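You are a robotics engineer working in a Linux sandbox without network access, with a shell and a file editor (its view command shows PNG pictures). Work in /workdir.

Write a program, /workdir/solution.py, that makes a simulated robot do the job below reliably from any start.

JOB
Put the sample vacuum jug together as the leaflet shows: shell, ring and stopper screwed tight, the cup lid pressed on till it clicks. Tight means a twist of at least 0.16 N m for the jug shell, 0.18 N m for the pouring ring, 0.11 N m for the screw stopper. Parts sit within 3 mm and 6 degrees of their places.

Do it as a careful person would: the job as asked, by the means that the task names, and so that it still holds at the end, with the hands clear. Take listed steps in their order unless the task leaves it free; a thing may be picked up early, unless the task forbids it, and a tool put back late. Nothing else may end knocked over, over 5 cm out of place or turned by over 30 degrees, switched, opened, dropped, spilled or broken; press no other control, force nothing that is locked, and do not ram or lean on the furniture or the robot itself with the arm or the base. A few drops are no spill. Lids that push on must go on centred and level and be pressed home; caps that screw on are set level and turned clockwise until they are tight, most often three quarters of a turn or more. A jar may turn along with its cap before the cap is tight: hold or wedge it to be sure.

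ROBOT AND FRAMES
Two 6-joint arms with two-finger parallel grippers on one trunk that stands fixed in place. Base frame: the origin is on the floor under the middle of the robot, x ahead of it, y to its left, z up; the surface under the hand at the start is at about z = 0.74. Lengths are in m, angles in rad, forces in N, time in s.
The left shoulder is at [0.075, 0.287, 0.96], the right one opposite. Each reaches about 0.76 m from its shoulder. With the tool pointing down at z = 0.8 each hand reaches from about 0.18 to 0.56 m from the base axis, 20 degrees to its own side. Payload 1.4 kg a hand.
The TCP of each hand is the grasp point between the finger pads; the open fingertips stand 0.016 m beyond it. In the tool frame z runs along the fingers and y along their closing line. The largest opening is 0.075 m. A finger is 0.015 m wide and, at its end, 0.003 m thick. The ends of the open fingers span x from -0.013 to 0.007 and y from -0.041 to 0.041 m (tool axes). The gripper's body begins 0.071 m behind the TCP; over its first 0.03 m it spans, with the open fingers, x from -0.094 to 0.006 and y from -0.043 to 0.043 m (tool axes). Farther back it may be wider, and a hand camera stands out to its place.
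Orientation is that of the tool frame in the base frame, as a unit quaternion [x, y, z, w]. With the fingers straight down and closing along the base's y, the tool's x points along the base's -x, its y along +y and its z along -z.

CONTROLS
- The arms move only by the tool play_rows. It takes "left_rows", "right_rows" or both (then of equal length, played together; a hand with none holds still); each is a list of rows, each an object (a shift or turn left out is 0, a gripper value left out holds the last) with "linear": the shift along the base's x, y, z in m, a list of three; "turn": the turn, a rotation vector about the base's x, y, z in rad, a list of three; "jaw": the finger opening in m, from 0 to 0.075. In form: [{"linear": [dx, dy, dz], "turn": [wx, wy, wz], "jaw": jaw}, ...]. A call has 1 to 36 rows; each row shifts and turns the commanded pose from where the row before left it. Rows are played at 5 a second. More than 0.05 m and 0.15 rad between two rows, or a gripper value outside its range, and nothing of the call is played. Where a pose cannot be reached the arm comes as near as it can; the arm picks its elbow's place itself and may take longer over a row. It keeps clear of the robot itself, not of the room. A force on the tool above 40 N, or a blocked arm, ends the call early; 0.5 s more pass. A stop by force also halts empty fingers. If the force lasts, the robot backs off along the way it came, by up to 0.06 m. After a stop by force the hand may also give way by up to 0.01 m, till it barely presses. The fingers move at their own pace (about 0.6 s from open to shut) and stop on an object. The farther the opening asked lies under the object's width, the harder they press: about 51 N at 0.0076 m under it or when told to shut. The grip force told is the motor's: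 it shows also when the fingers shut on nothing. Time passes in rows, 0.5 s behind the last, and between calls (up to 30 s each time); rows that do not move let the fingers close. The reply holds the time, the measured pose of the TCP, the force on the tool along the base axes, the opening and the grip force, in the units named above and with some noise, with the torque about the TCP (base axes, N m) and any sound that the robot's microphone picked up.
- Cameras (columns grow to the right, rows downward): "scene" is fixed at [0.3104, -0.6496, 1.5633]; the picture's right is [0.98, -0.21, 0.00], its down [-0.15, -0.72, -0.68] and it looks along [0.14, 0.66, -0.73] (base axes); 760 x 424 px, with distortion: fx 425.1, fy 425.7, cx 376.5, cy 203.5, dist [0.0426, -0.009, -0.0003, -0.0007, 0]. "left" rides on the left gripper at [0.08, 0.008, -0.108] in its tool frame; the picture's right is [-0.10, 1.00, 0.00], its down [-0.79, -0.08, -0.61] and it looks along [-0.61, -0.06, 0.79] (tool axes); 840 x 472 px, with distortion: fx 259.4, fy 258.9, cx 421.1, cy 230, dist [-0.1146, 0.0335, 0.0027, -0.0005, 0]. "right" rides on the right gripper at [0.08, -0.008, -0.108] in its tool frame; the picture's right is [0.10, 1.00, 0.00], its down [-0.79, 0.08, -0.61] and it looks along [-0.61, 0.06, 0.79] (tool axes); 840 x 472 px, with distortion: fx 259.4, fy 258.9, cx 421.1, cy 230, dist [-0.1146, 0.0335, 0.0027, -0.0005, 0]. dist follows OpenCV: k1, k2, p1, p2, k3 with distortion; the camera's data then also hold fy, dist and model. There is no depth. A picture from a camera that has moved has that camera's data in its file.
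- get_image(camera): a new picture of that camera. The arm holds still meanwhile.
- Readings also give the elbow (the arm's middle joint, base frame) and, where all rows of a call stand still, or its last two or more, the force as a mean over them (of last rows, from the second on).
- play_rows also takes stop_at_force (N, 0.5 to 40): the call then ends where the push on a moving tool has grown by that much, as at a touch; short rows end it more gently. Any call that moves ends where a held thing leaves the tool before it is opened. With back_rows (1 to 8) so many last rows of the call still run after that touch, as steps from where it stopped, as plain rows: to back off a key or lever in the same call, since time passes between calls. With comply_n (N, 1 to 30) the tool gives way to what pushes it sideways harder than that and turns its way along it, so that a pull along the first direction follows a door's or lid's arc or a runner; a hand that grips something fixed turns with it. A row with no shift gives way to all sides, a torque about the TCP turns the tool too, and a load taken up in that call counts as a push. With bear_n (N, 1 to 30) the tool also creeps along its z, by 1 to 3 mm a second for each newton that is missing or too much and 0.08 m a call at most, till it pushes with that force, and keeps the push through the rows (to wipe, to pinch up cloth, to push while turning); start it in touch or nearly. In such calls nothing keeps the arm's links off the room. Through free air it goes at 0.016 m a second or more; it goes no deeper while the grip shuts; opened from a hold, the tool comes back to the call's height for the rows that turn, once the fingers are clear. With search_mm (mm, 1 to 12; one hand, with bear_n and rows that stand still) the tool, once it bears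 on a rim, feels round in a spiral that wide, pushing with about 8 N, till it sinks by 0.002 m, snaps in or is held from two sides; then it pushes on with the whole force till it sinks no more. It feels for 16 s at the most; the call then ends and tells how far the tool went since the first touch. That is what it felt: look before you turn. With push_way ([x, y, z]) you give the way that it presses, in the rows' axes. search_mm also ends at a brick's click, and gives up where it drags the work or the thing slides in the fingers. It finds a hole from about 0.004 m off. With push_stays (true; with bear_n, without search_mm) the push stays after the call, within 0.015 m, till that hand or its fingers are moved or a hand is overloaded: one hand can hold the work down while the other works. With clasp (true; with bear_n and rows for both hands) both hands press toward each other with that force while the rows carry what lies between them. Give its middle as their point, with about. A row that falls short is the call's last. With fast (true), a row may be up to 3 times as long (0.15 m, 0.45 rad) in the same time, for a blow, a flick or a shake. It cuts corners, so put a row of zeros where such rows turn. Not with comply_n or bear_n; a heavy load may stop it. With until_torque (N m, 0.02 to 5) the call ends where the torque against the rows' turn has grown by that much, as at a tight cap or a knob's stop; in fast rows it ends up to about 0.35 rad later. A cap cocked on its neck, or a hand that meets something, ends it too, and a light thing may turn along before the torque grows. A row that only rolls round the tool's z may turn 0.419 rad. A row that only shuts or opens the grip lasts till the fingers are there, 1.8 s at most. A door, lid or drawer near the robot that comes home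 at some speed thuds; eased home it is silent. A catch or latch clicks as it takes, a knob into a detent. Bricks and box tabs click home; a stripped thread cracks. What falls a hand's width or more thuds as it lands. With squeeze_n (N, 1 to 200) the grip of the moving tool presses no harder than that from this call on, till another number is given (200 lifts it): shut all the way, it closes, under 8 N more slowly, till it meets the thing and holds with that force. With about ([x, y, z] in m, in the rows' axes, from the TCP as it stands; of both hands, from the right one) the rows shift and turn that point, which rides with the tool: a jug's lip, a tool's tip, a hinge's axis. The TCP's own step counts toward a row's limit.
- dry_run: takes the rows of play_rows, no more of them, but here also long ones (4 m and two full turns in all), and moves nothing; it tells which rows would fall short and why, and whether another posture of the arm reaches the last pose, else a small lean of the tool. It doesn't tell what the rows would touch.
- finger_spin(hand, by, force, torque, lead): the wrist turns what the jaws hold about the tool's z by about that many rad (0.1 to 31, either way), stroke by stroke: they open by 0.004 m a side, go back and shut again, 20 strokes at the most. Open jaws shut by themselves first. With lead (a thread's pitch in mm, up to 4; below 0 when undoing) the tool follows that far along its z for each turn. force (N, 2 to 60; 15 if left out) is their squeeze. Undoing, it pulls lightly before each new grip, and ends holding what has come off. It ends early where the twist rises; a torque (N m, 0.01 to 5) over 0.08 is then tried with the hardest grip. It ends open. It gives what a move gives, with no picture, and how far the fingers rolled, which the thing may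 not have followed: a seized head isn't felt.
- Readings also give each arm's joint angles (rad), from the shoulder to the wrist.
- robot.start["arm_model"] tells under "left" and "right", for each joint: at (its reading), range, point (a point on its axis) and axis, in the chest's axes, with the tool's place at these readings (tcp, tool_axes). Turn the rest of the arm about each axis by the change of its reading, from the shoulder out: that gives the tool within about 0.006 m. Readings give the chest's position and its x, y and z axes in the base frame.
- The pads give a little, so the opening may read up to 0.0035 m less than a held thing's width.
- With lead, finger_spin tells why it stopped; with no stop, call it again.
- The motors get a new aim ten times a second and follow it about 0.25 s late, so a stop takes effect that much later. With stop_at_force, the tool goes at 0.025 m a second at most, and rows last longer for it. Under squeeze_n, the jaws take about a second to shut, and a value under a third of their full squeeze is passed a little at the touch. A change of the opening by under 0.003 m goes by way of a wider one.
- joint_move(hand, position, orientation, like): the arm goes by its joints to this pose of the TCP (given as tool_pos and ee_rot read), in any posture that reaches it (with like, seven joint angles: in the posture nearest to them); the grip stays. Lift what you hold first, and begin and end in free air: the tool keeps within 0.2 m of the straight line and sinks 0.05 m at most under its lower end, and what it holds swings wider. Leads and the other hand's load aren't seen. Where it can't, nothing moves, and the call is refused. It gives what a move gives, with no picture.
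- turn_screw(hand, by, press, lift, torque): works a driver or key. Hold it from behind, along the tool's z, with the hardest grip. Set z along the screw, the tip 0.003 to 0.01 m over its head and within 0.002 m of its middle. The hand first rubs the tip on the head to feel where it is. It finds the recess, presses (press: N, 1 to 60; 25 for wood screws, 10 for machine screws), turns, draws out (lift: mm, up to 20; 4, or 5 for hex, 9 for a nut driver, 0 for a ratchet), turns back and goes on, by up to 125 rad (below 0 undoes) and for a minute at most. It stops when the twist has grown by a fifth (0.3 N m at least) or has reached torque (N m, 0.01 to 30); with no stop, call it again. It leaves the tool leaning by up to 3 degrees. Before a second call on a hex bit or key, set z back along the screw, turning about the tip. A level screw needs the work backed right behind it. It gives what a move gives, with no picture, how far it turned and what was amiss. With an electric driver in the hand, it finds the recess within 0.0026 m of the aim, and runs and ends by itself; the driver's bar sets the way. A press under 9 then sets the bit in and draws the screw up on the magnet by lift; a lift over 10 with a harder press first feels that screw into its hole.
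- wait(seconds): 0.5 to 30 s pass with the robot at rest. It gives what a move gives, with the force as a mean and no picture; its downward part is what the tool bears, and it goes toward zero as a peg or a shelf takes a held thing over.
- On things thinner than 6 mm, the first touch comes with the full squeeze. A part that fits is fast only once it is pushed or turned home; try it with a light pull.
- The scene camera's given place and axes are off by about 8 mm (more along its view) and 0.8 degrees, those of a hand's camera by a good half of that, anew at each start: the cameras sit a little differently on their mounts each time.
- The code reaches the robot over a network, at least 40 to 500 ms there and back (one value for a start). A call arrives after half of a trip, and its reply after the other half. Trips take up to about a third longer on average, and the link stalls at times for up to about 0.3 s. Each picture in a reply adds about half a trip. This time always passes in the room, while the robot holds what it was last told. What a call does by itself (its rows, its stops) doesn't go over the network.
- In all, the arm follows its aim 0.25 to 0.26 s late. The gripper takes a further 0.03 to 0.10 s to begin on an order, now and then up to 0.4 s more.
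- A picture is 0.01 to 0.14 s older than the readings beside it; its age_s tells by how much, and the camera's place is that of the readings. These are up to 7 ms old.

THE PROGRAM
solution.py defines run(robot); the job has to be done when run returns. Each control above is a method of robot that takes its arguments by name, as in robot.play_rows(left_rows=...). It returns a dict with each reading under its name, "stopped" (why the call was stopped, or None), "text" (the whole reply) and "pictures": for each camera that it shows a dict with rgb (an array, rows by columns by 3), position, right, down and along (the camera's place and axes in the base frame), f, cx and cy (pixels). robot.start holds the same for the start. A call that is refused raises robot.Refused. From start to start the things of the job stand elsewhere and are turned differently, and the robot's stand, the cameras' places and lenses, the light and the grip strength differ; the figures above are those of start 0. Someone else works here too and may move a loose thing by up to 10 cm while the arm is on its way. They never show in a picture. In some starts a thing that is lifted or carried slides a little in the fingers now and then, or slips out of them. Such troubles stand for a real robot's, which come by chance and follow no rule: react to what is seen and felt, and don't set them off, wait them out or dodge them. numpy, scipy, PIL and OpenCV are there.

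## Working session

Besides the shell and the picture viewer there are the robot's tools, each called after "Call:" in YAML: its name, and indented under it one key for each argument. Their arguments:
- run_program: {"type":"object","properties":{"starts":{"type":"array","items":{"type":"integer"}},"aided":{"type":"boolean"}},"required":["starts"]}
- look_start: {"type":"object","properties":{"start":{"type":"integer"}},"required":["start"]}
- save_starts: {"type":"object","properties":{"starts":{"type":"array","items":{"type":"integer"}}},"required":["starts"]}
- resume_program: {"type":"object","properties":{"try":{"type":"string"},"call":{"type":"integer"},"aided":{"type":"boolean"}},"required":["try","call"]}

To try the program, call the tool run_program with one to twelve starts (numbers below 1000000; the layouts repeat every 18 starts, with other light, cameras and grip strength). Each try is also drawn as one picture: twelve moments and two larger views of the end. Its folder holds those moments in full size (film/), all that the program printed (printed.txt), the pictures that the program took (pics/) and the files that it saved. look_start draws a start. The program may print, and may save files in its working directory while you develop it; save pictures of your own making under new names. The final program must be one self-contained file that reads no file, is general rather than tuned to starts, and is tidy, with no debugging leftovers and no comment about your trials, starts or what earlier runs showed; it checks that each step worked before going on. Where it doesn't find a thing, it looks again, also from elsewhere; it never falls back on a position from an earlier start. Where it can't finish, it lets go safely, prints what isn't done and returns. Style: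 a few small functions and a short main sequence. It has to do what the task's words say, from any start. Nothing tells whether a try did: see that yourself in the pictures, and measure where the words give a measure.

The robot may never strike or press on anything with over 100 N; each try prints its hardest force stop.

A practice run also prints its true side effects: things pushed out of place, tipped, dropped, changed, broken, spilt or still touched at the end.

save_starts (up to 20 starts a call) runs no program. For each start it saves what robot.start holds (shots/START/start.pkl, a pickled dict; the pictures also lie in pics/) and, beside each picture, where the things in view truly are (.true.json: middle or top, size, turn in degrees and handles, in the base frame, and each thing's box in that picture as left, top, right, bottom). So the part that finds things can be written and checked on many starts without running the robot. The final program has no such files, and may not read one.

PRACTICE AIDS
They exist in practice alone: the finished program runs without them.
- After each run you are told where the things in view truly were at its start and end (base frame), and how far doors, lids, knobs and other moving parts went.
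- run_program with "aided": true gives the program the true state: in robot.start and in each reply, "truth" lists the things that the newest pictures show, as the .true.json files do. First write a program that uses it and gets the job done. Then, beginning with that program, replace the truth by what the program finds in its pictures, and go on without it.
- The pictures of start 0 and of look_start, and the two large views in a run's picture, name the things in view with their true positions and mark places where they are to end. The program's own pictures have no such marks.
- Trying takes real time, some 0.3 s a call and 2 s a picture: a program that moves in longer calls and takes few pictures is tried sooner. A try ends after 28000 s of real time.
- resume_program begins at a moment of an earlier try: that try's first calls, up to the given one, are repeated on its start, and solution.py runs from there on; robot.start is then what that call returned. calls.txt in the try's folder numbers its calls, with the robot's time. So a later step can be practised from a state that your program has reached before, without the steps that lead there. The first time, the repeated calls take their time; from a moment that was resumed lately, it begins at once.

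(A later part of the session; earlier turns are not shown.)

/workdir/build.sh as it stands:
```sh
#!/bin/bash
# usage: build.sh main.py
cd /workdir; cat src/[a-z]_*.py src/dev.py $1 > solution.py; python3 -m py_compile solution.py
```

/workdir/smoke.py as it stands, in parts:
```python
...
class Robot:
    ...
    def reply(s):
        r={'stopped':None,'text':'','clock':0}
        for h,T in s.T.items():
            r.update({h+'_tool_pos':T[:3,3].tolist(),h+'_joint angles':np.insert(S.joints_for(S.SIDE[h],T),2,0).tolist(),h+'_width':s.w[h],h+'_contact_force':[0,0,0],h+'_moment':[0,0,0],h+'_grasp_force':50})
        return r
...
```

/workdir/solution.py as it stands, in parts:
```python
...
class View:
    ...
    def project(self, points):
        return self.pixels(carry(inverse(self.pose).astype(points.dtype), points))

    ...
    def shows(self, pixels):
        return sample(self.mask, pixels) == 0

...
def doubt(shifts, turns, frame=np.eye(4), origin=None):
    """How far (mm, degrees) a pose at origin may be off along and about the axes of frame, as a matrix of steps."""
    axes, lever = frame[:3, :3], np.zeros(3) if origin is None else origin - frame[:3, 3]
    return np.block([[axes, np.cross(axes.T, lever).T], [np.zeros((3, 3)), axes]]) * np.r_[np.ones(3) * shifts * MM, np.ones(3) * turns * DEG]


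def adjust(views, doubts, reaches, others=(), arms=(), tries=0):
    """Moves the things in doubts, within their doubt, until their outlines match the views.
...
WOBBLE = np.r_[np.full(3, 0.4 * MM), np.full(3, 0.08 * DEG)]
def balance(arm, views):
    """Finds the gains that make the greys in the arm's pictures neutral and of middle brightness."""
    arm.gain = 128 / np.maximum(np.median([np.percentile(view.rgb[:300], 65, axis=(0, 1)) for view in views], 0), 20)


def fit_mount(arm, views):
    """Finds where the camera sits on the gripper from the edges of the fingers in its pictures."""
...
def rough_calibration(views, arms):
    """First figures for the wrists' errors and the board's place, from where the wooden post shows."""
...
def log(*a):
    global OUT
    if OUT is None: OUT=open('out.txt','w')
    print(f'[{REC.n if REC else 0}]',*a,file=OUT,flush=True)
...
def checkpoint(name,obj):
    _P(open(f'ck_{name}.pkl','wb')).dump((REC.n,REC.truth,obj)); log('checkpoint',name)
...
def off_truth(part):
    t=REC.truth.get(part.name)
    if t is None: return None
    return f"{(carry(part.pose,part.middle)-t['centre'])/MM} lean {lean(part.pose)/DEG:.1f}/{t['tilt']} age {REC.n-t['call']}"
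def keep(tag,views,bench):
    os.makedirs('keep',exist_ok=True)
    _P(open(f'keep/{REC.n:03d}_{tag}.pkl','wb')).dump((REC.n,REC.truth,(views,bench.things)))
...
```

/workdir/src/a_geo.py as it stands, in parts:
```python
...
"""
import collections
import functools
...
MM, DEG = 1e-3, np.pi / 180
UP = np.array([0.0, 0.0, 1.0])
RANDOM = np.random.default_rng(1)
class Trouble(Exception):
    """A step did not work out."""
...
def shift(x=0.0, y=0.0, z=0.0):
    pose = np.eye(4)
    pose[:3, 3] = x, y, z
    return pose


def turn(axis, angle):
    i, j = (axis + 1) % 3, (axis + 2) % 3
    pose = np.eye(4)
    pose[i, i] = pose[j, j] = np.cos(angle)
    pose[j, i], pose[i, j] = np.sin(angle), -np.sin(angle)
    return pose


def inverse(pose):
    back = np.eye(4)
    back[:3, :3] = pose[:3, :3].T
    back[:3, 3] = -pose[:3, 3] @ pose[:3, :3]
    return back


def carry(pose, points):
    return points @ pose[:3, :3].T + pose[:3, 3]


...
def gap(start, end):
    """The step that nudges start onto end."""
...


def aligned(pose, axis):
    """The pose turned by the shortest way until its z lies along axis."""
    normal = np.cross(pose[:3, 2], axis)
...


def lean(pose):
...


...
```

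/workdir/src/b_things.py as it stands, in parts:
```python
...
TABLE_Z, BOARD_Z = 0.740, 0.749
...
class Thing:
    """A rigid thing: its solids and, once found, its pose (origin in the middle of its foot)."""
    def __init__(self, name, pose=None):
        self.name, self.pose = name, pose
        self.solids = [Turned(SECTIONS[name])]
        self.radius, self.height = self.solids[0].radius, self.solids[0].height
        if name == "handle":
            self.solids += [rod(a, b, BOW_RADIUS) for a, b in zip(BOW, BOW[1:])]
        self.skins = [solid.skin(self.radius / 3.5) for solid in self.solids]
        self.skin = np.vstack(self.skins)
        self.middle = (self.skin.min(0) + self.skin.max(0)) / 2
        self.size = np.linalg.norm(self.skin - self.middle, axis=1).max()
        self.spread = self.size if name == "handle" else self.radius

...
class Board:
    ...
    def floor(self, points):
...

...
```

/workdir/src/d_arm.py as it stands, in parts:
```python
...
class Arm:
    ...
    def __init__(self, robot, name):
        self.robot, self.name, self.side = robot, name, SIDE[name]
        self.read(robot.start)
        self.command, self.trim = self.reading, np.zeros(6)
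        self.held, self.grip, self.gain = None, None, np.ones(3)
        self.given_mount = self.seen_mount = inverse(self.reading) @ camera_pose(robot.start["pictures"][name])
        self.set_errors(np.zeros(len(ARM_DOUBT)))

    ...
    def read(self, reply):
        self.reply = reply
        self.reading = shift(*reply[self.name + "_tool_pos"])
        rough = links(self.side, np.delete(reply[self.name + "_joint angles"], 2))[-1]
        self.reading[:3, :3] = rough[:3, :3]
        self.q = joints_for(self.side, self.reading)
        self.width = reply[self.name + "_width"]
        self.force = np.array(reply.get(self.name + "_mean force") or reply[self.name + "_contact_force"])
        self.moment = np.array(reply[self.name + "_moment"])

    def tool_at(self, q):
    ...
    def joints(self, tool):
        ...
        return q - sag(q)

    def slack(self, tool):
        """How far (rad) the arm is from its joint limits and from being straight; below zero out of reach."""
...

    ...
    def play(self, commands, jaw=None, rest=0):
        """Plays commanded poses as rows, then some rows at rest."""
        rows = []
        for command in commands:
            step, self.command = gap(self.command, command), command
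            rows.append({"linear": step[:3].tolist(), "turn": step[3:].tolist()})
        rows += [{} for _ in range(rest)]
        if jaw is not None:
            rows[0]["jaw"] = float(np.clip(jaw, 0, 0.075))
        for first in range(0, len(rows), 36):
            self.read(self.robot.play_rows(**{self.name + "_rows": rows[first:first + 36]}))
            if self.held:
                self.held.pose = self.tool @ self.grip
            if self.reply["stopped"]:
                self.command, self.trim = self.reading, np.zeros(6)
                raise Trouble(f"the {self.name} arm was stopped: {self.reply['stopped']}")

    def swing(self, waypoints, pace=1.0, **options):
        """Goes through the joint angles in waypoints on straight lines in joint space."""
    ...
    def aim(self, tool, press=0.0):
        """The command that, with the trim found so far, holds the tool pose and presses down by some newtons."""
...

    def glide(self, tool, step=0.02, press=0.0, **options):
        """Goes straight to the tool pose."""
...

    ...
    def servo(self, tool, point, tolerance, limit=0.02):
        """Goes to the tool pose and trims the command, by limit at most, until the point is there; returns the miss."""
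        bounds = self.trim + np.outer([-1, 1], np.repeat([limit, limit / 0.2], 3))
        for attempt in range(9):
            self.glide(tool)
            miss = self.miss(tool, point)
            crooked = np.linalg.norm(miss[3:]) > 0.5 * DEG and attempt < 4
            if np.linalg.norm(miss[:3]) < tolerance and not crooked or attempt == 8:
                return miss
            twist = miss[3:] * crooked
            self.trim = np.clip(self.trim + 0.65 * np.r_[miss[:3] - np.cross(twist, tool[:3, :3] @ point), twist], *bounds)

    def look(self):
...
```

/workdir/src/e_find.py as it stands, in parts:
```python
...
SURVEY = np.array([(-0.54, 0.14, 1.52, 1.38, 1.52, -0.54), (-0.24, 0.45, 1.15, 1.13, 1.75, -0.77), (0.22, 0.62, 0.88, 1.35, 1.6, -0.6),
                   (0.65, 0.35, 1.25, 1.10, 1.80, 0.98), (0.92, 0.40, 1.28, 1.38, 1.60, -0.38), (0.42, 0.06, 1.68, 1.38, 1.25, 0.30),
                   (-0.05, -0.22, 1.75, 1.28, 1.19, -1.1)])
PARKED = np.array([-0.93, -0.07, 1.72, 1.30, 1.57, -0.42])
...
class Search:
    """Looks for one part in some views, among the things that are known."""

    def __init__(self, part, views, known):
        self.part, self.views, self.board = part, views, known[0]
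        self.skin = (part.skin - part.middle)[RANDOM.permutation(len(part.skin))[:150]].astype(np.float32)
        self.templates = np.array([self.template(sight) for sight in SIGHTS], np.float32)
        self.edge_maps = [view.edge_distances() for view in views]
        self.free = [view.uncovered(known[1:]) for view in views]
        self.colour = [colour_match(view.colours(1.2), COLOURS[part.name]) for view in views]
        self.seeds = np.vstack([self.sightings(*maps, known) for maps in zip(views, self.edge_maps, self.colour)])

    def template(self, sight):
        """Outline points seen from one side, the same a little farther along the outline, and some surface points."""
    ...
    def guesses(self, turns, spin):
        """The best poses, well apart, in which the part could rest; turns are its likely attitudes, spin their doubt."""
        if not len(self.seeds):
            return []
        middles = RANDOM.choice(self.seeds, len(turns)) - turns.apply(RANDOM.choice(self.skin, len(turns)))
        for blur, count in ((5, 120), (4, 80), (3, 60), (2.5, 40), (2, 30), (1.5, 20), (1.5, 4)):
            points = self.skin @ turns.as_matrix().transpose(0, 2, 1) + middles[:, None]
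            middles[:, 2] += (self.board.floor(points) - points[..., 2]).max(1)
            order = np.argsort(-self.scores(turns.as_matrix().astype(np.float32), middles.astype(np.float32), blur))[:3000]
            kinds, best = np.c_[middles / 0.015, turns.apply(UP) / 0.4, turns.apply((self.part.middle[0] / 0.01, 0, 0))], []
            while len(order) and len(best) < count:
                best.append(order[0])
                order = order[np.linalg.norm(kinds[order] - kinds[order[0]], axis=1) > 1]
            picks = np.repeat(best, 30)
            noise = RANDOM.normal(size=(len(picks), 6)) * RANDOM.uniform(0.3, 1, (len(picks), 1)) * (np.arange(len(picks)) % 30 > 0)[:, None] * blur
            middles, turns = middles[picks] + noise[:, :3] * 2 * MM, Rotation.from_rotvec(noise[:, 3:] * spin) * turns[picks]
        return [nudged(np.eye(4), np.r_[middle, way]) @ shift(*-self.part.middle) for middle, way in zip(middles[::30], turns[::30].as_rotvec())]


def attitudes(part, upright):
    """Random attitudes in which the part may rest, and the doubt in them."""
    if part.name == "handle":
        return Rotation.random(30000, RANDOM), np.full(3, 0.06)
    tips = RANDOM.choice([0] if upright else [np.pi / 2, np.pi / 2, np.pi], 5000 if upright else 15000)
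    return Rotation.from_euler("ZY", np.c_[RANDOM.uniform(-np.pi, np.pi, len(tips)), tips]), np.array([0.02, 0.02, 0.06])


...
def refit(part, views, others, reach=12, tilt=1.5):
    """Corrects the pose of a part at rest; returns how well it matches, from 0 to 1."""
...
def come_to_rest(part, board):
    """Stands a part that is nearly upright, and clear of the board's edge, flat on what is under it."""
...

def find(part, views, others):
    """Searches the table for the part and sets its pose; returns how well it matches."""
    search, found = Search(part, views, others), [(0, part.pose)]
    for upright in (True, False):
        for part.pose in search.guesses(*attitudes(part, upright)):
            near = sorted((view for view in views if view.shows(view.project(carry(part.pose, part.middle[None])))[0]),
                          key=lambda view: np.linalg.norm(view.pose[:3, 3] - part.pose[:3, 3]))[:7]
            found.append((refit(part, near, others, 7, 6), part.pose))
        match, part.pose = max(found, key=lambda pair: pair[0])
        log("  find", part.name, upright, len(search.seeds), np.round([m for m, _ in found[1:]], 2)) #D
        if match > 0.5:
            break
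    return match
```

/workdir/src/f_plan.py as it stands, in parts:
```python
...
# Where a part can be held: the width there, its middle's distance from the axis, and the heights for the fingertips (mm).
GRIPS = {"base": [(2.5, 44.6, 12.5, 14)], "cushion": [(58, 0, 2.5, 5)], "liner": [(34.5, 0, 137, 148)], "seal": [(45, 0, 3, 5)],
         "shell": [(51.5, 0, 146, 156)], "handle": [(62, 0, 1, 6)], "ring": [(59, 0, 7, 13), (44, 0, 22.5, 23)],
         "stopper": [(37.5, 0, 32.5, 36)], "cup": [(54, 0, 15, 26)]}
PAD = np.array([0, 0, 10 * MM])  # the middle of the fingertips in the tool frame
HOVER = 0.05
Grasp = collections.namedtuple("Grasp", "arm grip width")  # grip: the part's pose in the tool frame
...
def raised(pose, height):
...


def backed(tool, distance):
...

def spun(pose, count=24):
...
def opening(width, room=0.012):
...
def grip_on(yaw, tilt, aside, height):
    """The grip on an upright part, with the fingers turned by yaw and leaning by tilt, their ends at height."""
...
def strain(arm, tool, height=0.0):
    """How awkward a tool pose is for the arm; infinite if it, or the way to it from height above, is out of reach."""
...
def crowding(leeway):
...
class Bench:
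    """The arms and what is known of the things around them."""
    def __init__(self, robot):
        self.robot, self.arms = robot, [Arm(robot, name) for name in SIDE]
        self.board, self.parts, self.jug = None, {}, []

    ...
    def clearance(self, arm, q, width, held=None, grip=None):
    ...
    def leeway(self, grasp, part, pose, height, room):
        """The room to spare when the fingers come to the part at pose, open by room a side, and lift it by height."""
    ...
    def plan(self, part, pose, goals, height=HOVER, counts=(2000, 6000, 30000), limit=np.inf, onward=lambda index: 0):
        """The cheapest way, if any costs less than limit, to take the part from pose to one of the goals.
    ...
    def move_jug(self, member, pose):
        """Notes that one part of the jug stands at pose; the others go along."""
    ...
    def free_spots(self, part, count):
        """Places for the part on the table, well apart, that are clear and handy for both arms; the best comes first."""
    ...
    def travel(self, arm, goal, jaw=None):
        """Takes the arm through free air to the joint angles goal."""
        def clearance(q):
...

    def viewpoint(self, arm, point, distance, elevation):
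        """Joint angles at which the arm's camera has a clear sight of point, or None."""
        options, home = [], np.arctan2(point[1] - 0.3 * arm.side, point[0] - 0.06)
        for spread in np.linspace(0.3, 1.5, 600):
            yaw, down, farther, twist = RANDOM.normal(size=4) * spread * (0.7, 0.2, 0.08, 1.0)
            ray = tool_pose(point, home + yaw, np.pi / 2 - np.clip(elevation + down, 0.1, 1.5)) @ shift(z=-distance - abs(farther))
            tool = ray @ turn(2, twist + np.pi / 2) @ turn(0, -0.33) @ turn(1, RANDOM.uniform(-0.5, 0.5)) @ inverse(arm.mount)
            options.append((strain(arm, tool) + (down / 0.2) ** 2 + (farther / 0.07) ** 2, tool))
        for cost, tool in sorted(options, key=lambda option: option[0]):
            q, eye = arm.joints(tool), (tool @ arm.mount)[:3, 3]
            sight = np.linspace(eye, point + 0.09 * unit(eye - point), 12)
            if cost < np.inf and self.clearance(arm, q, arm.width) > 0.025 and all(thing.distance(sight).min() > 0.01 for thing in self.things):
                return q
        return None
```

```bash
cd /workdir && python3 - <<'E'
import re
def sub(p,a,b,cnt=1):
    s=open(p).read(); assert a in s,(p,a); open(p,'w').write(s.replace(a,b) if cnt==0 else s.replace(a,b,cnt))
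# ---- arm
p='src/d_arm.py'
sub(p,"self.held, self.grip, self.gain = None, None, np.ones(3)\n","self.held, self.grip, self.gain, self.heard = None, None, np.ones(3), \"\"\n")
sub(p,"""        self.force = np.array(reply.get(self.name + "_mean force") or reply[self.name + "_contact_force"])
        self.moment = np.array(reply[self.name + "_moment"])
""","""        self.force = np.array(reply.get(self.name + "_mean force") or reply[self.name + "_contact_force"]) #D
        self.moment = np.array(reply[self.name + "_moment"])
""")
sub(p,"""            if self.held:
                self.held.pose = self.tool @ self.grip
""","""            self.heard += str(self.reply.get("heard") or "")
            if self.reply.get("heard"): log("HEARD", self.reply["heard"]) #D
            if self.held:
                self.held.pose = self.tool @ self.grip
""")
sub(p,"""        for attempt in range(9):
            self.glide(tool)
            miss = self.miss(tool, point)
            crooked = np.linalg.norm(miss[3:]) > 0.5 * DEG and attempt < 4
            if np.linalg.norm(miss[:3]) < tolerance and not crooked or attempt == 8:
                return miss
""","""        for attempt in range(13):
            self.glide(tool)
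            miss = self.miss(tool, point)
            crooked = np.linalg.norm(miss[3:]) > 0.5 * DEG and attempt < 4
            if np.linalg.norm(miss[:3]) < tolerance * (1 + attempt / 8) and not crooked or attempt == 12:
                return miss
""")
# ---- find
p='src/e_find.py'
sub(p,'''    """Looks for one part in some views, among the things that are known."""

    def __init__(self, part, views, known):
        self.part, self.views, self.board = part, views, known[0]
''','''    """Looks for one part in some views, among the things that are known; it rests lift above the table."""

    def __init__(self, part, views, known, lift):
        self.part, self.views, self.board, self.lift = part, views, known[0], lift
''')
sub(p,"(self.board.floor(points) - points[..., 2]).max(1)","(self.board.floor(points) - points[..., 2]).max(1) + self.lift")
sub(p,"[0] if upright else [np.pi / 2, np.pi / 2, np.pi], 5000","[0] if upright else [np.pi / 2, np.pi / 2, np.pi * (part.name != \"seal\")], 5000")
s=open(p).read(); i=s.index('def find(part')
s=s[:i]+'''def best_fit(part, poses, views, others, tilt=6):
    """Sets the part to the pose, near one of the given ones, that best matches the nearest views; returns that match."""
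    found = [(0, part.pose)]
    for part.pose in poses:
        middle = carry(part.pose, part.middle[None])
        near = sorted((view for view in views if view.shows(view.project(middle))[0]), key=lambda view: np.linalg.norm(view.pose[:3, 3] - middle))
        found.append((refit(part, near[:7], others, 7, tilt), part.pose))
    log("  fit", part.name, np.round([m for m, _ in found[1:]], 2)) #D
    match, part.pose = max(found, key=lambda pair: pair[0])
    return match


def find(part, views, others, lift=0.0):
    """Searches the table for the part and sets its pose; returns how well it matches."""
    search = Search(part, views, others, lift)
    for upright in (True, False):
        earlier = [] if part.pose is None else [part.pose]
        match = best_fit(part, earlier + search.guesses(*attitudes(part, upright)), views, others)
        if match > 0.55:
            break
    return match
'''
open(p,'w').write(s)
# ---- plan
p='src/f_plan.py'
sub(p,'"base": [(2.5, 44.6, 12.5, 14)]','"base": [(4.5, 44.6, 12.5, 14)]')
sub(p,"self.board, self.parts, self.jug = None, {}, []","self.board, self.parts = None, {}\n        self.jug, self.fastened = [], []")
s=open(p).read(); i=s.index('\n    def viewpoint'); open('src/old_viewpoint.txt','w').write(s[i:]); open(p,'w').write(s[:i]+'\n\n')
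# ---- things
sub('src/b_things.py',"        self.name, self.pose = name, pose\n","        self.name, self.pose, self.picked_at = name, pose, None\n")
E
cat > src/g_work.py <<'E'
# ---------------------------------------------------------------- picking and placing

# For each part, in the leaflet's order: what it goes on and its foot's height over that one's foot; then how far
# above that seat it passes the rim that guides it, and where it comes to rest before it is screwed or pressed (mm).
SEATS = {"cushion": ("base", 3.3, 5, 0), "liner": ("base", 11.7, 5, 0), "seal": ("liner", 124.6, 35, 0), "shell": ("base", 9.5, 12.5, 6),
         "handle": ("shell", 139.5, 28.5, 0), "ring": ("shell", 152, 16, 7.5), "stopper": ("ring", 0, 30, 6), "cup": ("ring", 20, 10, 2)}
PROBES = [(0, 0)] * 2 + [(r * MM * np.cos(2.4 * i), r * MM * np.sin(2.4 * i)) for i, r in enumerate(np.linspace(0.8, 2.6, 14))]
HANDLE_RESTS = [turn(1, 19 * DEG) @ turn(0, side * 91 * DEG) for side in (1, -1)] + [turn(1, -43.7 * DEG)]
SEEN = 0.25  # the least match at which a thing counts as seen where it is expected


def measure(bench, arm, target=None, reach=10):
    """Measures in one picture how the part lies in the fingers and, if given, where the target is; returns the target's match."""
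    part, view, best = arm.held, arm.look(), (-1, None, None)
    view.doubt, starts = WOBBLE / 10, [(thing, thing.pose) for thing in (part, target) if thing]
    for looseness in (1, 3):
        for thing, thing.pose in starts:
            doubts = {part: doubt(np.array([1.5, 1, 1.5]) * looseness, np.array([1.5, 2, 1.5]) * looseness, arm.tool @ shift(*PAD), part.pose[:3, 3])}
        if target:
            doubts[target] = doubt((reach / 3, reach / 3, reach / 4), (0.3, 0.3, 0))
        match = adjust([view], doubts, (reach * looseness ** 0.7, 4, 2.5), bench.things, tries=200 * looseness)
        best = max(best, (match[part] - 0.02 * looseness, match, [(thing, thing.pose) for thing in doubts]), key=lambda found: found[0])
        if match[part] > 0.45:
            break
    for thing, thing.pose in best[2]:
        log(" measure", thing.name, round(best[1][thing], 2), gap(dict(starts)[thing], thing.pose) / np.repeat([MM, DEG], 3), "off truth", off_truth(thing)) #D
    keep("measure_" + part.name, [view], bench) #D
    arm.grip = inverse(arm.tool) @ part.pose
    if best[0] < 0.15:
        raise Trouble(f"the {part.name} is not seen in the fingers")
    return best[1].get(target)


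def shut_on(arm, part, width):
    arm.play([], jaw=0, rest=1)
    log(" closed", arm.width, arm.force) #D
    if not max(width - 4.5 * MM, 0.5 * MM) < arm.width < width + 3 * MM:
        raise Trouble(f"the fingers have not shut on the {part.name}")


def pick(bench, part, grasp):
    """Takes the part in the fingers and lifts it."""
    arm, grip, width = grasp
    bench.travel(arm, arm.joints(backed(part.pose @ inverse(grip), HOVER)), jaw=opening(width))
    view, expected = arm.look(), part.pose
    match = refit(part, [view], bench.things)
    moved = np.linalg.norm(carry(part.pose, part.middle) - carry(expected, part.middle))
    keep("hover_" + part.name, [view], bench) #D
    log("pick", part.name, arm.name, "width", width, "tilt", round(180 - lean(part.pose @ inverse(grip)) / DEG), "match", round(match, 2), "moved", gap(expected, part.pose) / np.repeat([MM, DEG], 3), "off truth", off_truth(part)) #D
    if match < SEEN + 0.12 * (moved > 5 * MM) or bench.leeway(grasp, part, part.pose, HOVER, 0.012) < -5 * MM:
        part.pose = expected
        raise Trouble(f"the {part.name} is not where it was")
    tool = part.pose @ inverse(grip)
    arm.servo(backed(tool, 0.025), PAD, 1.5 * MM)
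    miss = arm.servo(tool, PAD, 0.9 * MM, 6 * MM)
    log(" at grasp", miss / np.repeat([MM, DEG], 3), arm.force, arm.trim / np.repeat([MM, DEG], 3)) #D
    if np.linalg.norm(miss[:3]) > 6 * MM:
        raise Trouble(f"the fingers do not get to the {part.name}")
    shut_on(arm, part, width)
    arm.held, arm.grip, part.picked_at = part, inverse(arm.tool) @ part.pose, part.pose
    arm.glide(raised(tool, HOVER), step=0.012)
    measure(bench, arm)


def release(arm):
    """Opens the fingers and draws the hand back."""
    arm.glide(arm.tool)
    arm.held = None
    arm.play([], jaw=opening(arm.width, 0.006), rest=2)
    arm.glide(backed(arm.tool, HOVER))


def sink(arm, goal, rim=-1.0, give=5.5 * MM):
    """Lowers the held part towards goal until it rests on something; returns how far above goal it is.

    It is kept centred on the way, most carefully at the height of the rim that it has to pass.
    """
    tool, point = goal @ inverse(arm.grip), arm.grip[:3, 3]
    miss = arm.miss(tool, point)
    height, pauses = -miss[2], 6
    while -miss[2] - height < give and height > -0.015:
        at_rim = -2 * MM < -miss[2] - rim < 5 * MM and -miss[2] - height < 3.5 * MM
        if at_rim and np.hypot(*miss[:2]) > 0.5 * MM and pauses:
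            pauses -= 1
        else:
            height -= 1.5 * MM if at_rim else np.clip(max(-miss[2] - rim, min(rim + miss[2], -miss[2])) / 4, 2 * MM, 5 * MM)
        arm.glide(raised(tool, height))
        miss = arm.miss(tool, point)
        log("  sink", round(height / MM, 1), miss / np.repeat([MM, DEG], 3), arm.force, arm.moment) #D
        if -miss[2] - height < 3.5 * MM:
            arm.trim[:2] += 0.5 * miss[:2]
    return -miss[2]


def set_down(bench, arm, goal):
    """Puts the held part down on the table at goal and notes how it has come to lie."""
    part = arm.held
    bench.travel(arm, arm.joints(raised(goal @ inverse(arm.grip), HOVER)))
    with contextlib.suppress(Trouble):
        measure(bench, arm)
    arm.servo(raised(goal @ inverse(arm.grip), 0.01), arm.grip[:3, 3], 1.5 * MM)
    sink(arm, goal)
    release(arm)
    view = arm.look()
    match = refit(part, [view], bench.things, tilt=3)
    keep("down_" + part.name, [view], bench) #D
    log("set down", part.name, round(match, 2), off_truth(part)) #D
    if match < SEEN + 0.1:
        raise Trouble(f"the {part.name} has not stayed where it was put")
    come_to_rest(part, bench.board)
    bench.travel(arm, PARKED)


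def resting_poses(bench, part):
    """Poses in which the part can be put down within easy reach."""
    poses = []
    for spot in bench.free_spots(part, 10):
        for attitude in HANDLE_RESTS if part.name == "handle" else [np.eye(4)]:
            lying = attitude @ shift(*-part.middle)
            poses += [pose @ lying for pose in spun(shift(*spot + (4 * MM - carry(lying, part.skin)[:, 2].min()) * UP), 12)]
    return np.array(poses)


def put_back(bench, arm):
    """Lifts the held part clear and puts it on the table, if possible where it was picked up."""
    def cost(pose):
        effort = strain(arm, pose @ inverse(arm.grip), HOVER) + 5 * (pose is not part.picked_at)
        return effort if effort == np.inf else effort + crowding(bench.leeway(Grasp(arm, arm.grip, arm.width), part, pose, HOVER, 0.006))

    part = arm.held
    for _ in range(10):
        if min(bench.distances(arm, arm.q, arm.width, part, arm.grip).values()) > 0.012 or arm.slack(raised(arm.tool, 0.02)) < 0:
            break
        arm.glide(raised(arm.tool, 0.02), step=0.01)
    on_table = carry(part.picked_at, part.skin)[:, 2].min() < BOARD_Z + 5 * MM and part.picked_at[2, 3] < 1
    set_down(bench, arm, min([part.picked_at] * on_table + list(resting_poses(bench, part)), key=cost))


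def fetch(bench, part, goals, height=HOVER):
    """Picks the part up so that it can go to one of the goals, first putting it elsewhere if that helps; returns the way."""
    for _ in range(3):
        way = bench.plan(part, part.pose, goals, height)
        if way.cost > 3.5:
            stops = resting_poses(bench, part)
            onward = functools.cache(lambda index: 1 + bench.plan(part, stops[index], goals, height, (400,), 6).cost)
            relay = bench.plan(part, part.pose, stops, limit=way.cost, onward=onward)
            if relay.grasp:
                pick(bench, part, relay.grasp)
                set_down(bench, relay.grasp.arm, relay.goal)
                continue
        if not way.grasp:
            break
        pick(bench, part, way.grasp)
        return way
    raise Trouble(f"the {part.name} is out of reach")


# ---------------------------------------------------------------- setting a part on the jug

def seat_of(bench, part):
    """The upright pose in which the part sits on the jug, turned as it is now."""
    target, height, lead, _ = SEATS[part.name]
    pose = aligned(part.pose, UP)
    pose[:3, 3] = carry(bench.parts[target].pose, np.array([0, 0, height + lead]) * MM) - lead * MM * UP
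    return pose


def headroom(bench, part):
    """How far above its seat the part clears the jug."""
    top = max(thing.pose[2, 3] + thing.height for thing in bench.jug)
    return top - seat_of(bench, part)[2, 3] + 0.015


def seated(bench, part, leeway=4 * MM):
    """Whether the part, as last seen, is level and down on its seat, and within leeway of the jug's axis."""
    x, y, z = (part.pose - seat_of(bench, part))[:3, 3]
    rest = 0 if part in bench.fastened else SEATS[part.name][3] * MM
    return np.hypot(x, y) < leeway and -5 * MM < z < rest + 4.5 * MM and lean(part.pose) < 6 * DEG


def align(bench, arm, target, reach):
    """Measures the held part against a part of the jug; returns whether that one was seen."""
    before = target.pose
    seen = measure(bench, arm, target, reach) > SEEN
    measured, target.pose = target.pose, before
    if seen:
        bench.move_jug(target, measured)
    return seen


def offer(bench, arm, goal):
    """Brings the held part over the jug and lowers it, centred, until it rests on its seat."""
    def hover(height, tolerance):
        arm.servo(raised(seat_of(bench, part), height) @ inverse(arm.grip), arm.grip[:3, 3], tolerance)

    part = arm.held
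    target, (lead, rest) = bench.parts[SEATS[part.name][0]], np.array(SEATS[part.name][2:]) * MM
    bench.travel(arm, arm.joints(raised(goal @ inverse(arm.grip), headroom(bench, part) + 0.015)))
    if not align(bench, arm, bench.parts["liner"] if part.name == "shell" else target, 14):
        raise Trouble("the jug is not where it was")
    if headroom(bench, part) > lead + 0.02:
        hover(headroom(bench, part) - 0.008, 1 * MM)
    for attempt, offset in enumerate(PROBES):
        hover(lead + 0.011, 1 * MM)
        if attempt % 4 < 2:
            align(bench, arm, target, 5)
        left = sink(arm, shift(*offset) @ seat_of(bench, part), lead)
        log(" rests", part.name, attempt, left / MM) #D
        if left < min((lead + rest) / 2, rest + 5 * MM):
            return
    raise Trouble(f"the {part.name} does not go on")


def inspect(bench, arm, part):
    """Looks whether the part sits on the jug, and notes where both have got to; returns the picture."""
    view, before = arm.look(), part.pose
    match = refit(part, [view], bench.things, 8, 1)
    keep("inspect_" + part.name, [view], bench) #D
    log("inspect", part.name, arm.name, round(match, 2), gap(seat_of(bench, part), part.pose)[:3] / MM, off_truth(part)) #D
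    if match < SEEN or not seated(bench, part, 0.012):
        part.pose = before
        raise Trouble(f"the {part.name} does not sit on the jug")
    seen, part.pose = aligned(part.pose, UP), seat_of(bench, part)
    bench.move_jug(part, shift(*(seen - part.pose)[:2, 3]) @ part.pose)
    part.pose = raised(part.pose, max(0, seen[2, 3] - part.pose[2, 3]))
    return view


def find_bow(bench, views):
    """Notes which way the handle points, since the jug may have turned."""
    handle = bench.parts.get("handle")
    if handle in bench.jug:
        best_fit(handle, spun(seat_of(bench, handle), 36), views, bench.things, tilt=1)
        log("bow", off_truth(handle)) #D
        handle.pose = seat_of(bench, handle)


def mount(bench, part):
    """Sets the part on the jug; the base, which is the first, goes where both hands reach it well."""
    if not bench.jug:
        way = fetch(bench, part, [pose for spot in bench.free_spots(part, 1) for pose in spun(shift(*spot))])
        set_down(bench, way.grasp.arm, way.goal)
        if lean(part.pose) > 0:
            raise Trouble(f"the {part.name} does not stand flat")
    else:
        way = fetch(bench, part, spun(seat_of(bench, part)), headroom(bench, part))
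        offer(bench, way.grasp.arm, way.goal)
        release(way.grasp.arm)
        inspect(bench, way.grasp.arm, part)
    bench.jug.append(part)
    bench.travel(way.grasp.arm, PARKED)


# ---------------------------------------------------------------- screwing and pressing

TIGHT = {"shell": 0.16, "ring": 0.18, "stopper": 0.11}  # N m
PRESSES = [10, 16, 22, 28]  # N


def overhead(part, yaw, height=0.0):
    """The tool pose that holds the part on the jug from straight above."""
    return shift(*part.pose[:3, 3]) @ inverse(grip_on(yaw, 0, 0, (GRIPS[part.name][0][2] + 2) * MM + height))


def clear_beside_jug(bench, arm, tool):
    """Whether the arm, at that tool pose, keeps clear of all but the jug."""
    distances = bench.distances(arm, arm.joints(tool), 0.075)
    return all(distance > 0.012 for thing, distance in distances.items() if thing not in bench.jug)


def widest_stroke(bench, part):
    """The arm that best turns the part from above, and the yaws of its stroke."""
    def free(arm, tool):
        return arm.slack(tool) > 0.06 and clear_beside_jug(bench, arm, tool)

    strokes = [(arm, list(yaws)) for arm in bench.arms for good, yaws in
               itertools.groupby(np.arange(240, -240, -4) * DEG, lambda yaw: free(arm, overhead(part, yaw))) if good]
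    arm, yaws = max(strokes, key=lambda option: len(option[1]), default=(None, []))
    if len(yaws) < 16:
        raise Trouble(f"there is no room to turn the {part.name}")
    return arm, yaws


def roll(arm, part, start, end):
    """Turns the open hand around the part."""
    arm.play([arm.aim(overhead(part, yaw)) for yaw in np.linspace(start, end, 2 + int(abs(end - start) / 0.13))], rest=1)


def stroke(arm, part, yaws, idle, presses):
    """Turns the part through the yaws; returns the last yaw reached and whether the part is tight.

    The jug is held by pressing it on the table. Whenever it begins to turn along, the next of the presses is taken.
    """
    twists, yaws = [], list(yaws)
    while len(yaws) > 3:
        del yaws[:3 if presses == PRESSES else 1]
        arm.glide(overhead(part, yaws[0]), 0.008, presses[0])
        twists.append(arm.moment[2] - idle)
        log("  turn", round(yaws[0] / DEG), presses[0], round(twists[-1], 3), arm.miss(overhead(part, yaws[0]), PAD) / np.repeat([MM, DEG], 3), arm.force) #D
        if arm.miss(overhead(part, yaws[0]), PAD)[2] > 6 * MM:
            break
        twist = np.mean(twists[-3:])
        if len(twists) > 2 and twist > 0.07:
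            if twist > TIGHT[part.name] + (0.08 if presses[1:] else 0.03):
                log("TIGHT", part.name, round(twist, 3), presses[0], round(idle, 3)) #D
                return yaws[0], True
            if presses[1:]:
                del presses[0], twists[:]
    return yaws[0], False


def screw(bench, part):
    """Turns the part clockwise, stroke by stroke, until it is tight; returns the arm."""
    arm, yaws = widest_stroke(bench, part)
    width, presses, idle = GRIPS[part.name][0][0] * MM, list(PRESSES), []
    yaw = entry = max(yaws[3:-3], key=lambda yaw: arm.slack(overhead(part, yaw, 0.03)))
    bench.travel(arm, arm.joints(overhead(part, entry, 0.03)), jaw=opening(width, 0.008))
    log("screw", part.name, arm.name, np.array([yaws[0], entry, yaws[-1]]) / DEG) #D
    inspect(bench, arm, part)
    arm.servo(overhead(part, entry), PAD, 1.5 * MM)
    for _ in range(0, 450, len(yaws)):
        roll(arm, part, yaw, yaws[0])
        inspect(bench, arm, part)
        arm.servo(overhead(part, yaws[0]), PAD, 0.9 * MM)
        for yaw in yaws[1:4]:
            arm.glide(overhead(part, yaw))
            idle.append(arm.moment[2])
        shut_on(arm, part, width)
        yaw, tight = stroke(arm, part, yaws[3:], np.mean(idle), presses)
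        arm.glide(arm.tool, 0.008)
        arm.play([], jaw=opening(width, 0.007), rest=1)
        if tight:
            roll(arm, part, yaw, entry)
            arm.glide(overhead(part, entry, 0.03))
            return arm
    raise Trouble(f"the {part.name} does not come tight")


def press_home(bench, part):
    """Presses on the middle of the part with shut fingers, harder and harder, until it clicks; returns the arm."""
    def touching(yaw, height=0.0):
        return shift(*part.pose[:3, 3]) @ inverse(grip_on(yaw, 20 * DEG, 0, part.height + height)) @ shift(4 * MM)

    options = [(strain(arm, touching(yaw), 0.015), arm, yaw) for arm in bench.arms for yaw in np.arange(-180, 180, 10) * DEG]
    effort, arm, yaw = min(options, key=lambda option: option[0] + (0 if clear_beside_jug(bench, option[1], touching(option[2])) else np.inf))
    if effort == np.inf:
        raise Trouble(f"there is no room to press the {part.name}")
    bench.travel(arm, arm.joints(touching(yaw, 0.03)), jaw=0)
    inspect(bench, arm, part)
    arm.servo(touching(yaw, 4 * MM), PAD, 1 * MM)
    arm.heard = ""
    for press in range(3, 34, 3):
        arm.glide(touching(yaw), 0.008, press)
        log("  press", press, arm.miss(touching(yaw), PAD) / np.repeat([MM, DEG], 3), arm.force) #D
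        if "snap" in arm.heard or "click" in arm.heard:
            arm.glide(touching(yaw), 0.008, press + 3)
            arm.glide(touching(yaw, 0.03), 0.008)
            return arm
    raise Trouble(f"the {part.name} does not click")


def fasten(bench, part):
    """Screws or presses the part on, and looks whether it has gone all the way down."""
    arm = (screw if part.name in TIGHT else press_home)(bench, part)
    bench.fastened.append(part)
    try:
        find_bow(bench, [inspect(bench, arm, part)])
    except Trouble:
        bench.fastened.remove(part)
        raise
    part.pose = seat_of(bench, part)
    bench.travel(arm, PARKED)


E
cat > src/h_main.py <<'E'
# ---------------------------------------------------------------- the job

STEPS = ["base", *SEATS]
BY_SIZE = ["shell", "base", "cushion", "cup", "liner", "ring", "stopper", "handle", "seal"]
FOUND = 0.45  # the least match at which a search has found a part
MOST_TROUBLES = 14


def survey(bench, aside):
    """Pictures of the table from both hands, with the shoulders turned aside from their usual angles."""
    views = []
    for arm in bench.arms:
        for q in SURVEY:
            arm.swing([q + (aside, 0, 0, 0, 0, 0)], jaw=0.075, rest=1)
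            views.append(arm.look())
        arm.swing([PARKED])
    return views


def calibrate(bench):
    """Finds the board and the parts, and from them the errors of the arms and their cameras."""
    for arm in bench.arms:
        arm.swing([PARKED])
    views = survey(bench, 0)
    for arm in bench.arms:
        own = [view for view in views if view.arm is arm]
        balance(arm, own)
        fit_mount(arm, own)
    board = rough_calibration(views, bench.arms)
    if adjust(views, {board: doubt((20, 20, 0), (0, 0, 5))}, (24, 12, 6, 3), arms=bench.arms)[board] < SEEN:
        raise Trouble("the work board is not seen clearly")
    bench.board = board
    locate(bench, views)
    doubts = {part: doubt((5, 5, 0), 0) if lean(part.pose) < 1e-3 else doubt((3, 3, 2), 2) for part in bench.parts.values()}
    match = adjust(views, {board: doubt((5, 5, 0), (0, 0, 1)), **doubts}, (6, 3, 3), arms=bench.arms)
    log("board", round(match[board], 2), [arm.errors[:6] / DEG for arm in bench.arms]) #D
    for part in bench.parts.values(): log(part.name, round(match[part], 2), off_truth(part)) #D
    keep("survey", views, bench) #D


def locate_jug(bench, views):
    """Finds the jug by its tallest part; a part that no longer stands is struck off it, with all that came later."""
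    while bench.jug:
        tallest = max(bench.jug, key=lambda part: part.height)
        before, others = tallest.pose, [thing for thing in bench.things if thing not in bench.jug]
        match = best_fit(tallest, [before], views, bench.things, tilt=1)
        if match < FOUND:
            match = find(tallest, views, others, (before - bench.jug[0].pose)[2, 3])
        log("jug", tallest.name, round(match, 2), gap(before, tallest.pose)[:3] / MM, off_truth(tallest)) #D
        if match > FOUND - 0.1 and lean(tallest.pose) < 8 * DEG:
            step, tallest.pose = carry(tallest.pose, tallest.middle) - carry(before, tallest.middle), before
            bench.move_jug(tallest, shift(*step) @ before)
            return find_bow(bench, views)
        del bench.jug[bench.jug.index(tallest):]
        bench.fastened = [part for part in bench.fastened if part in bench.jug]


def locate(bench, views):
    """Brings the places of the jug and of the loose parts up to date; a part that is not found has none."""
    locate_jug(bench, views)
    due = STEPS[len(bench.jug)] if len(bench.jug) < len(STEPS) else None
    lost = {name: Thing(name) for name in BY_SIZE if name not in bench.parts}
    for name, part in list(bench.parts.items()):
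        if part not in bench.jug:
            poses = [part.pose]
            if bench.jug and name == due:
                poses += [raised(seat_of(bench, part), height * MM) for height in SEATS[name][2:]]
            match = best_fit(part, poses, views, bench.things)
            if bench.jug and name == due and match > FOUND - 0.1 and seated(bench, part):
                bench.jug.append(part)
            elif match < FOUND + 0.05 or name == due:
                lost[name] = bench.parts.pop(name)
    for name in sorted(lost, key=BY_SIZE.index):
        if find(lost[name], views, bench.things) > FOUND:
            bench.parts[name] = lost[name]
        log("find", name, name in bench.parts, name in bench.parts and off_truth(lost[name])) #D
    for part in bench.parts.values():
        if part not in bench.jug:
            come_to_rest(part, bench.board)
    keep("locate", views, bench) #D


def withdraw(bench):
    """Puts back what the hands still hold and takes them clear of the work."""
    for arm in bench.arms if bench.board else ():
        if arm.held and arm.width > 0.5 * MM:
            put_back(bench, arm)
        arm.held = None
        if bench.clearance(arm, arm.q, arm.width) < 0.012:
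            release(arm)
        bench.travel(arm, PARKED)


def take_stock(bench):
    """Finds where everything is; while a part is missing it looks again from elsewhere."""
    if bench.board is None:
        calibrate(bench)
    else:
        withdraw(bench)
        locate(bench, survey(bench, RANDOM.uniform(-0.1, 0.1)))
    for aside in (0.22, -0.22):
        if len(bench.parts) < len(STEPS):
            locate(bench, survey(bench, aside))


def needs_fastening(bench, name):
    return name in (*TIGHT, "cup") and bench.parts.get(name) not in bench.fastened


def assemble(bench):
    """Does the leaflet's steps that are still to do."""
    for name in STEPS:
        if name not in bench.parts:
            raise Trouble(f"the {name} is not found")
        if bench.parts[name] not in bench.jug:
            mount(bench, bench.parts[name])
            checkpoint(name + "_on", bench) #D
        if needs_fastening(bench, name):
            fasten(bench, bench.parts[name])
            checkpoint(name + "_fast", bench) #D


def run(robot):
    bench = Bench(robot)
    for _ in range(MOST_TROUBLES):
        try:
            take_stock(bench)
            checkpoint(f"stock{_}", bench) #D
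            assemble(bench)
            print("The jug is put together.")
            return
        except (Trouble, robot.Refused) as trouble:
            print(f"Trouble: {trouble}.")
            log("TROUBLE", trouble); checkpoint(f"trouble{_}", bench) #D
    with contextlib.suppress(Trouble, robot.Refused):
        withdraw(bench)
    print("Not done:", ", ".join(name for name in STEPS if bench.parts.get(name) not in bench.jug or needs_fastening(bench, name)))


E
sed -i 's/^import collections$/import collections\nimport contextlib/' src/a_geo.py
echo 'run=dev_run(run)' > full.py; ./build.sh full.py; python3 -m pyflakes solution.py 2>/dev/null | head
```

```text
(no output)
```

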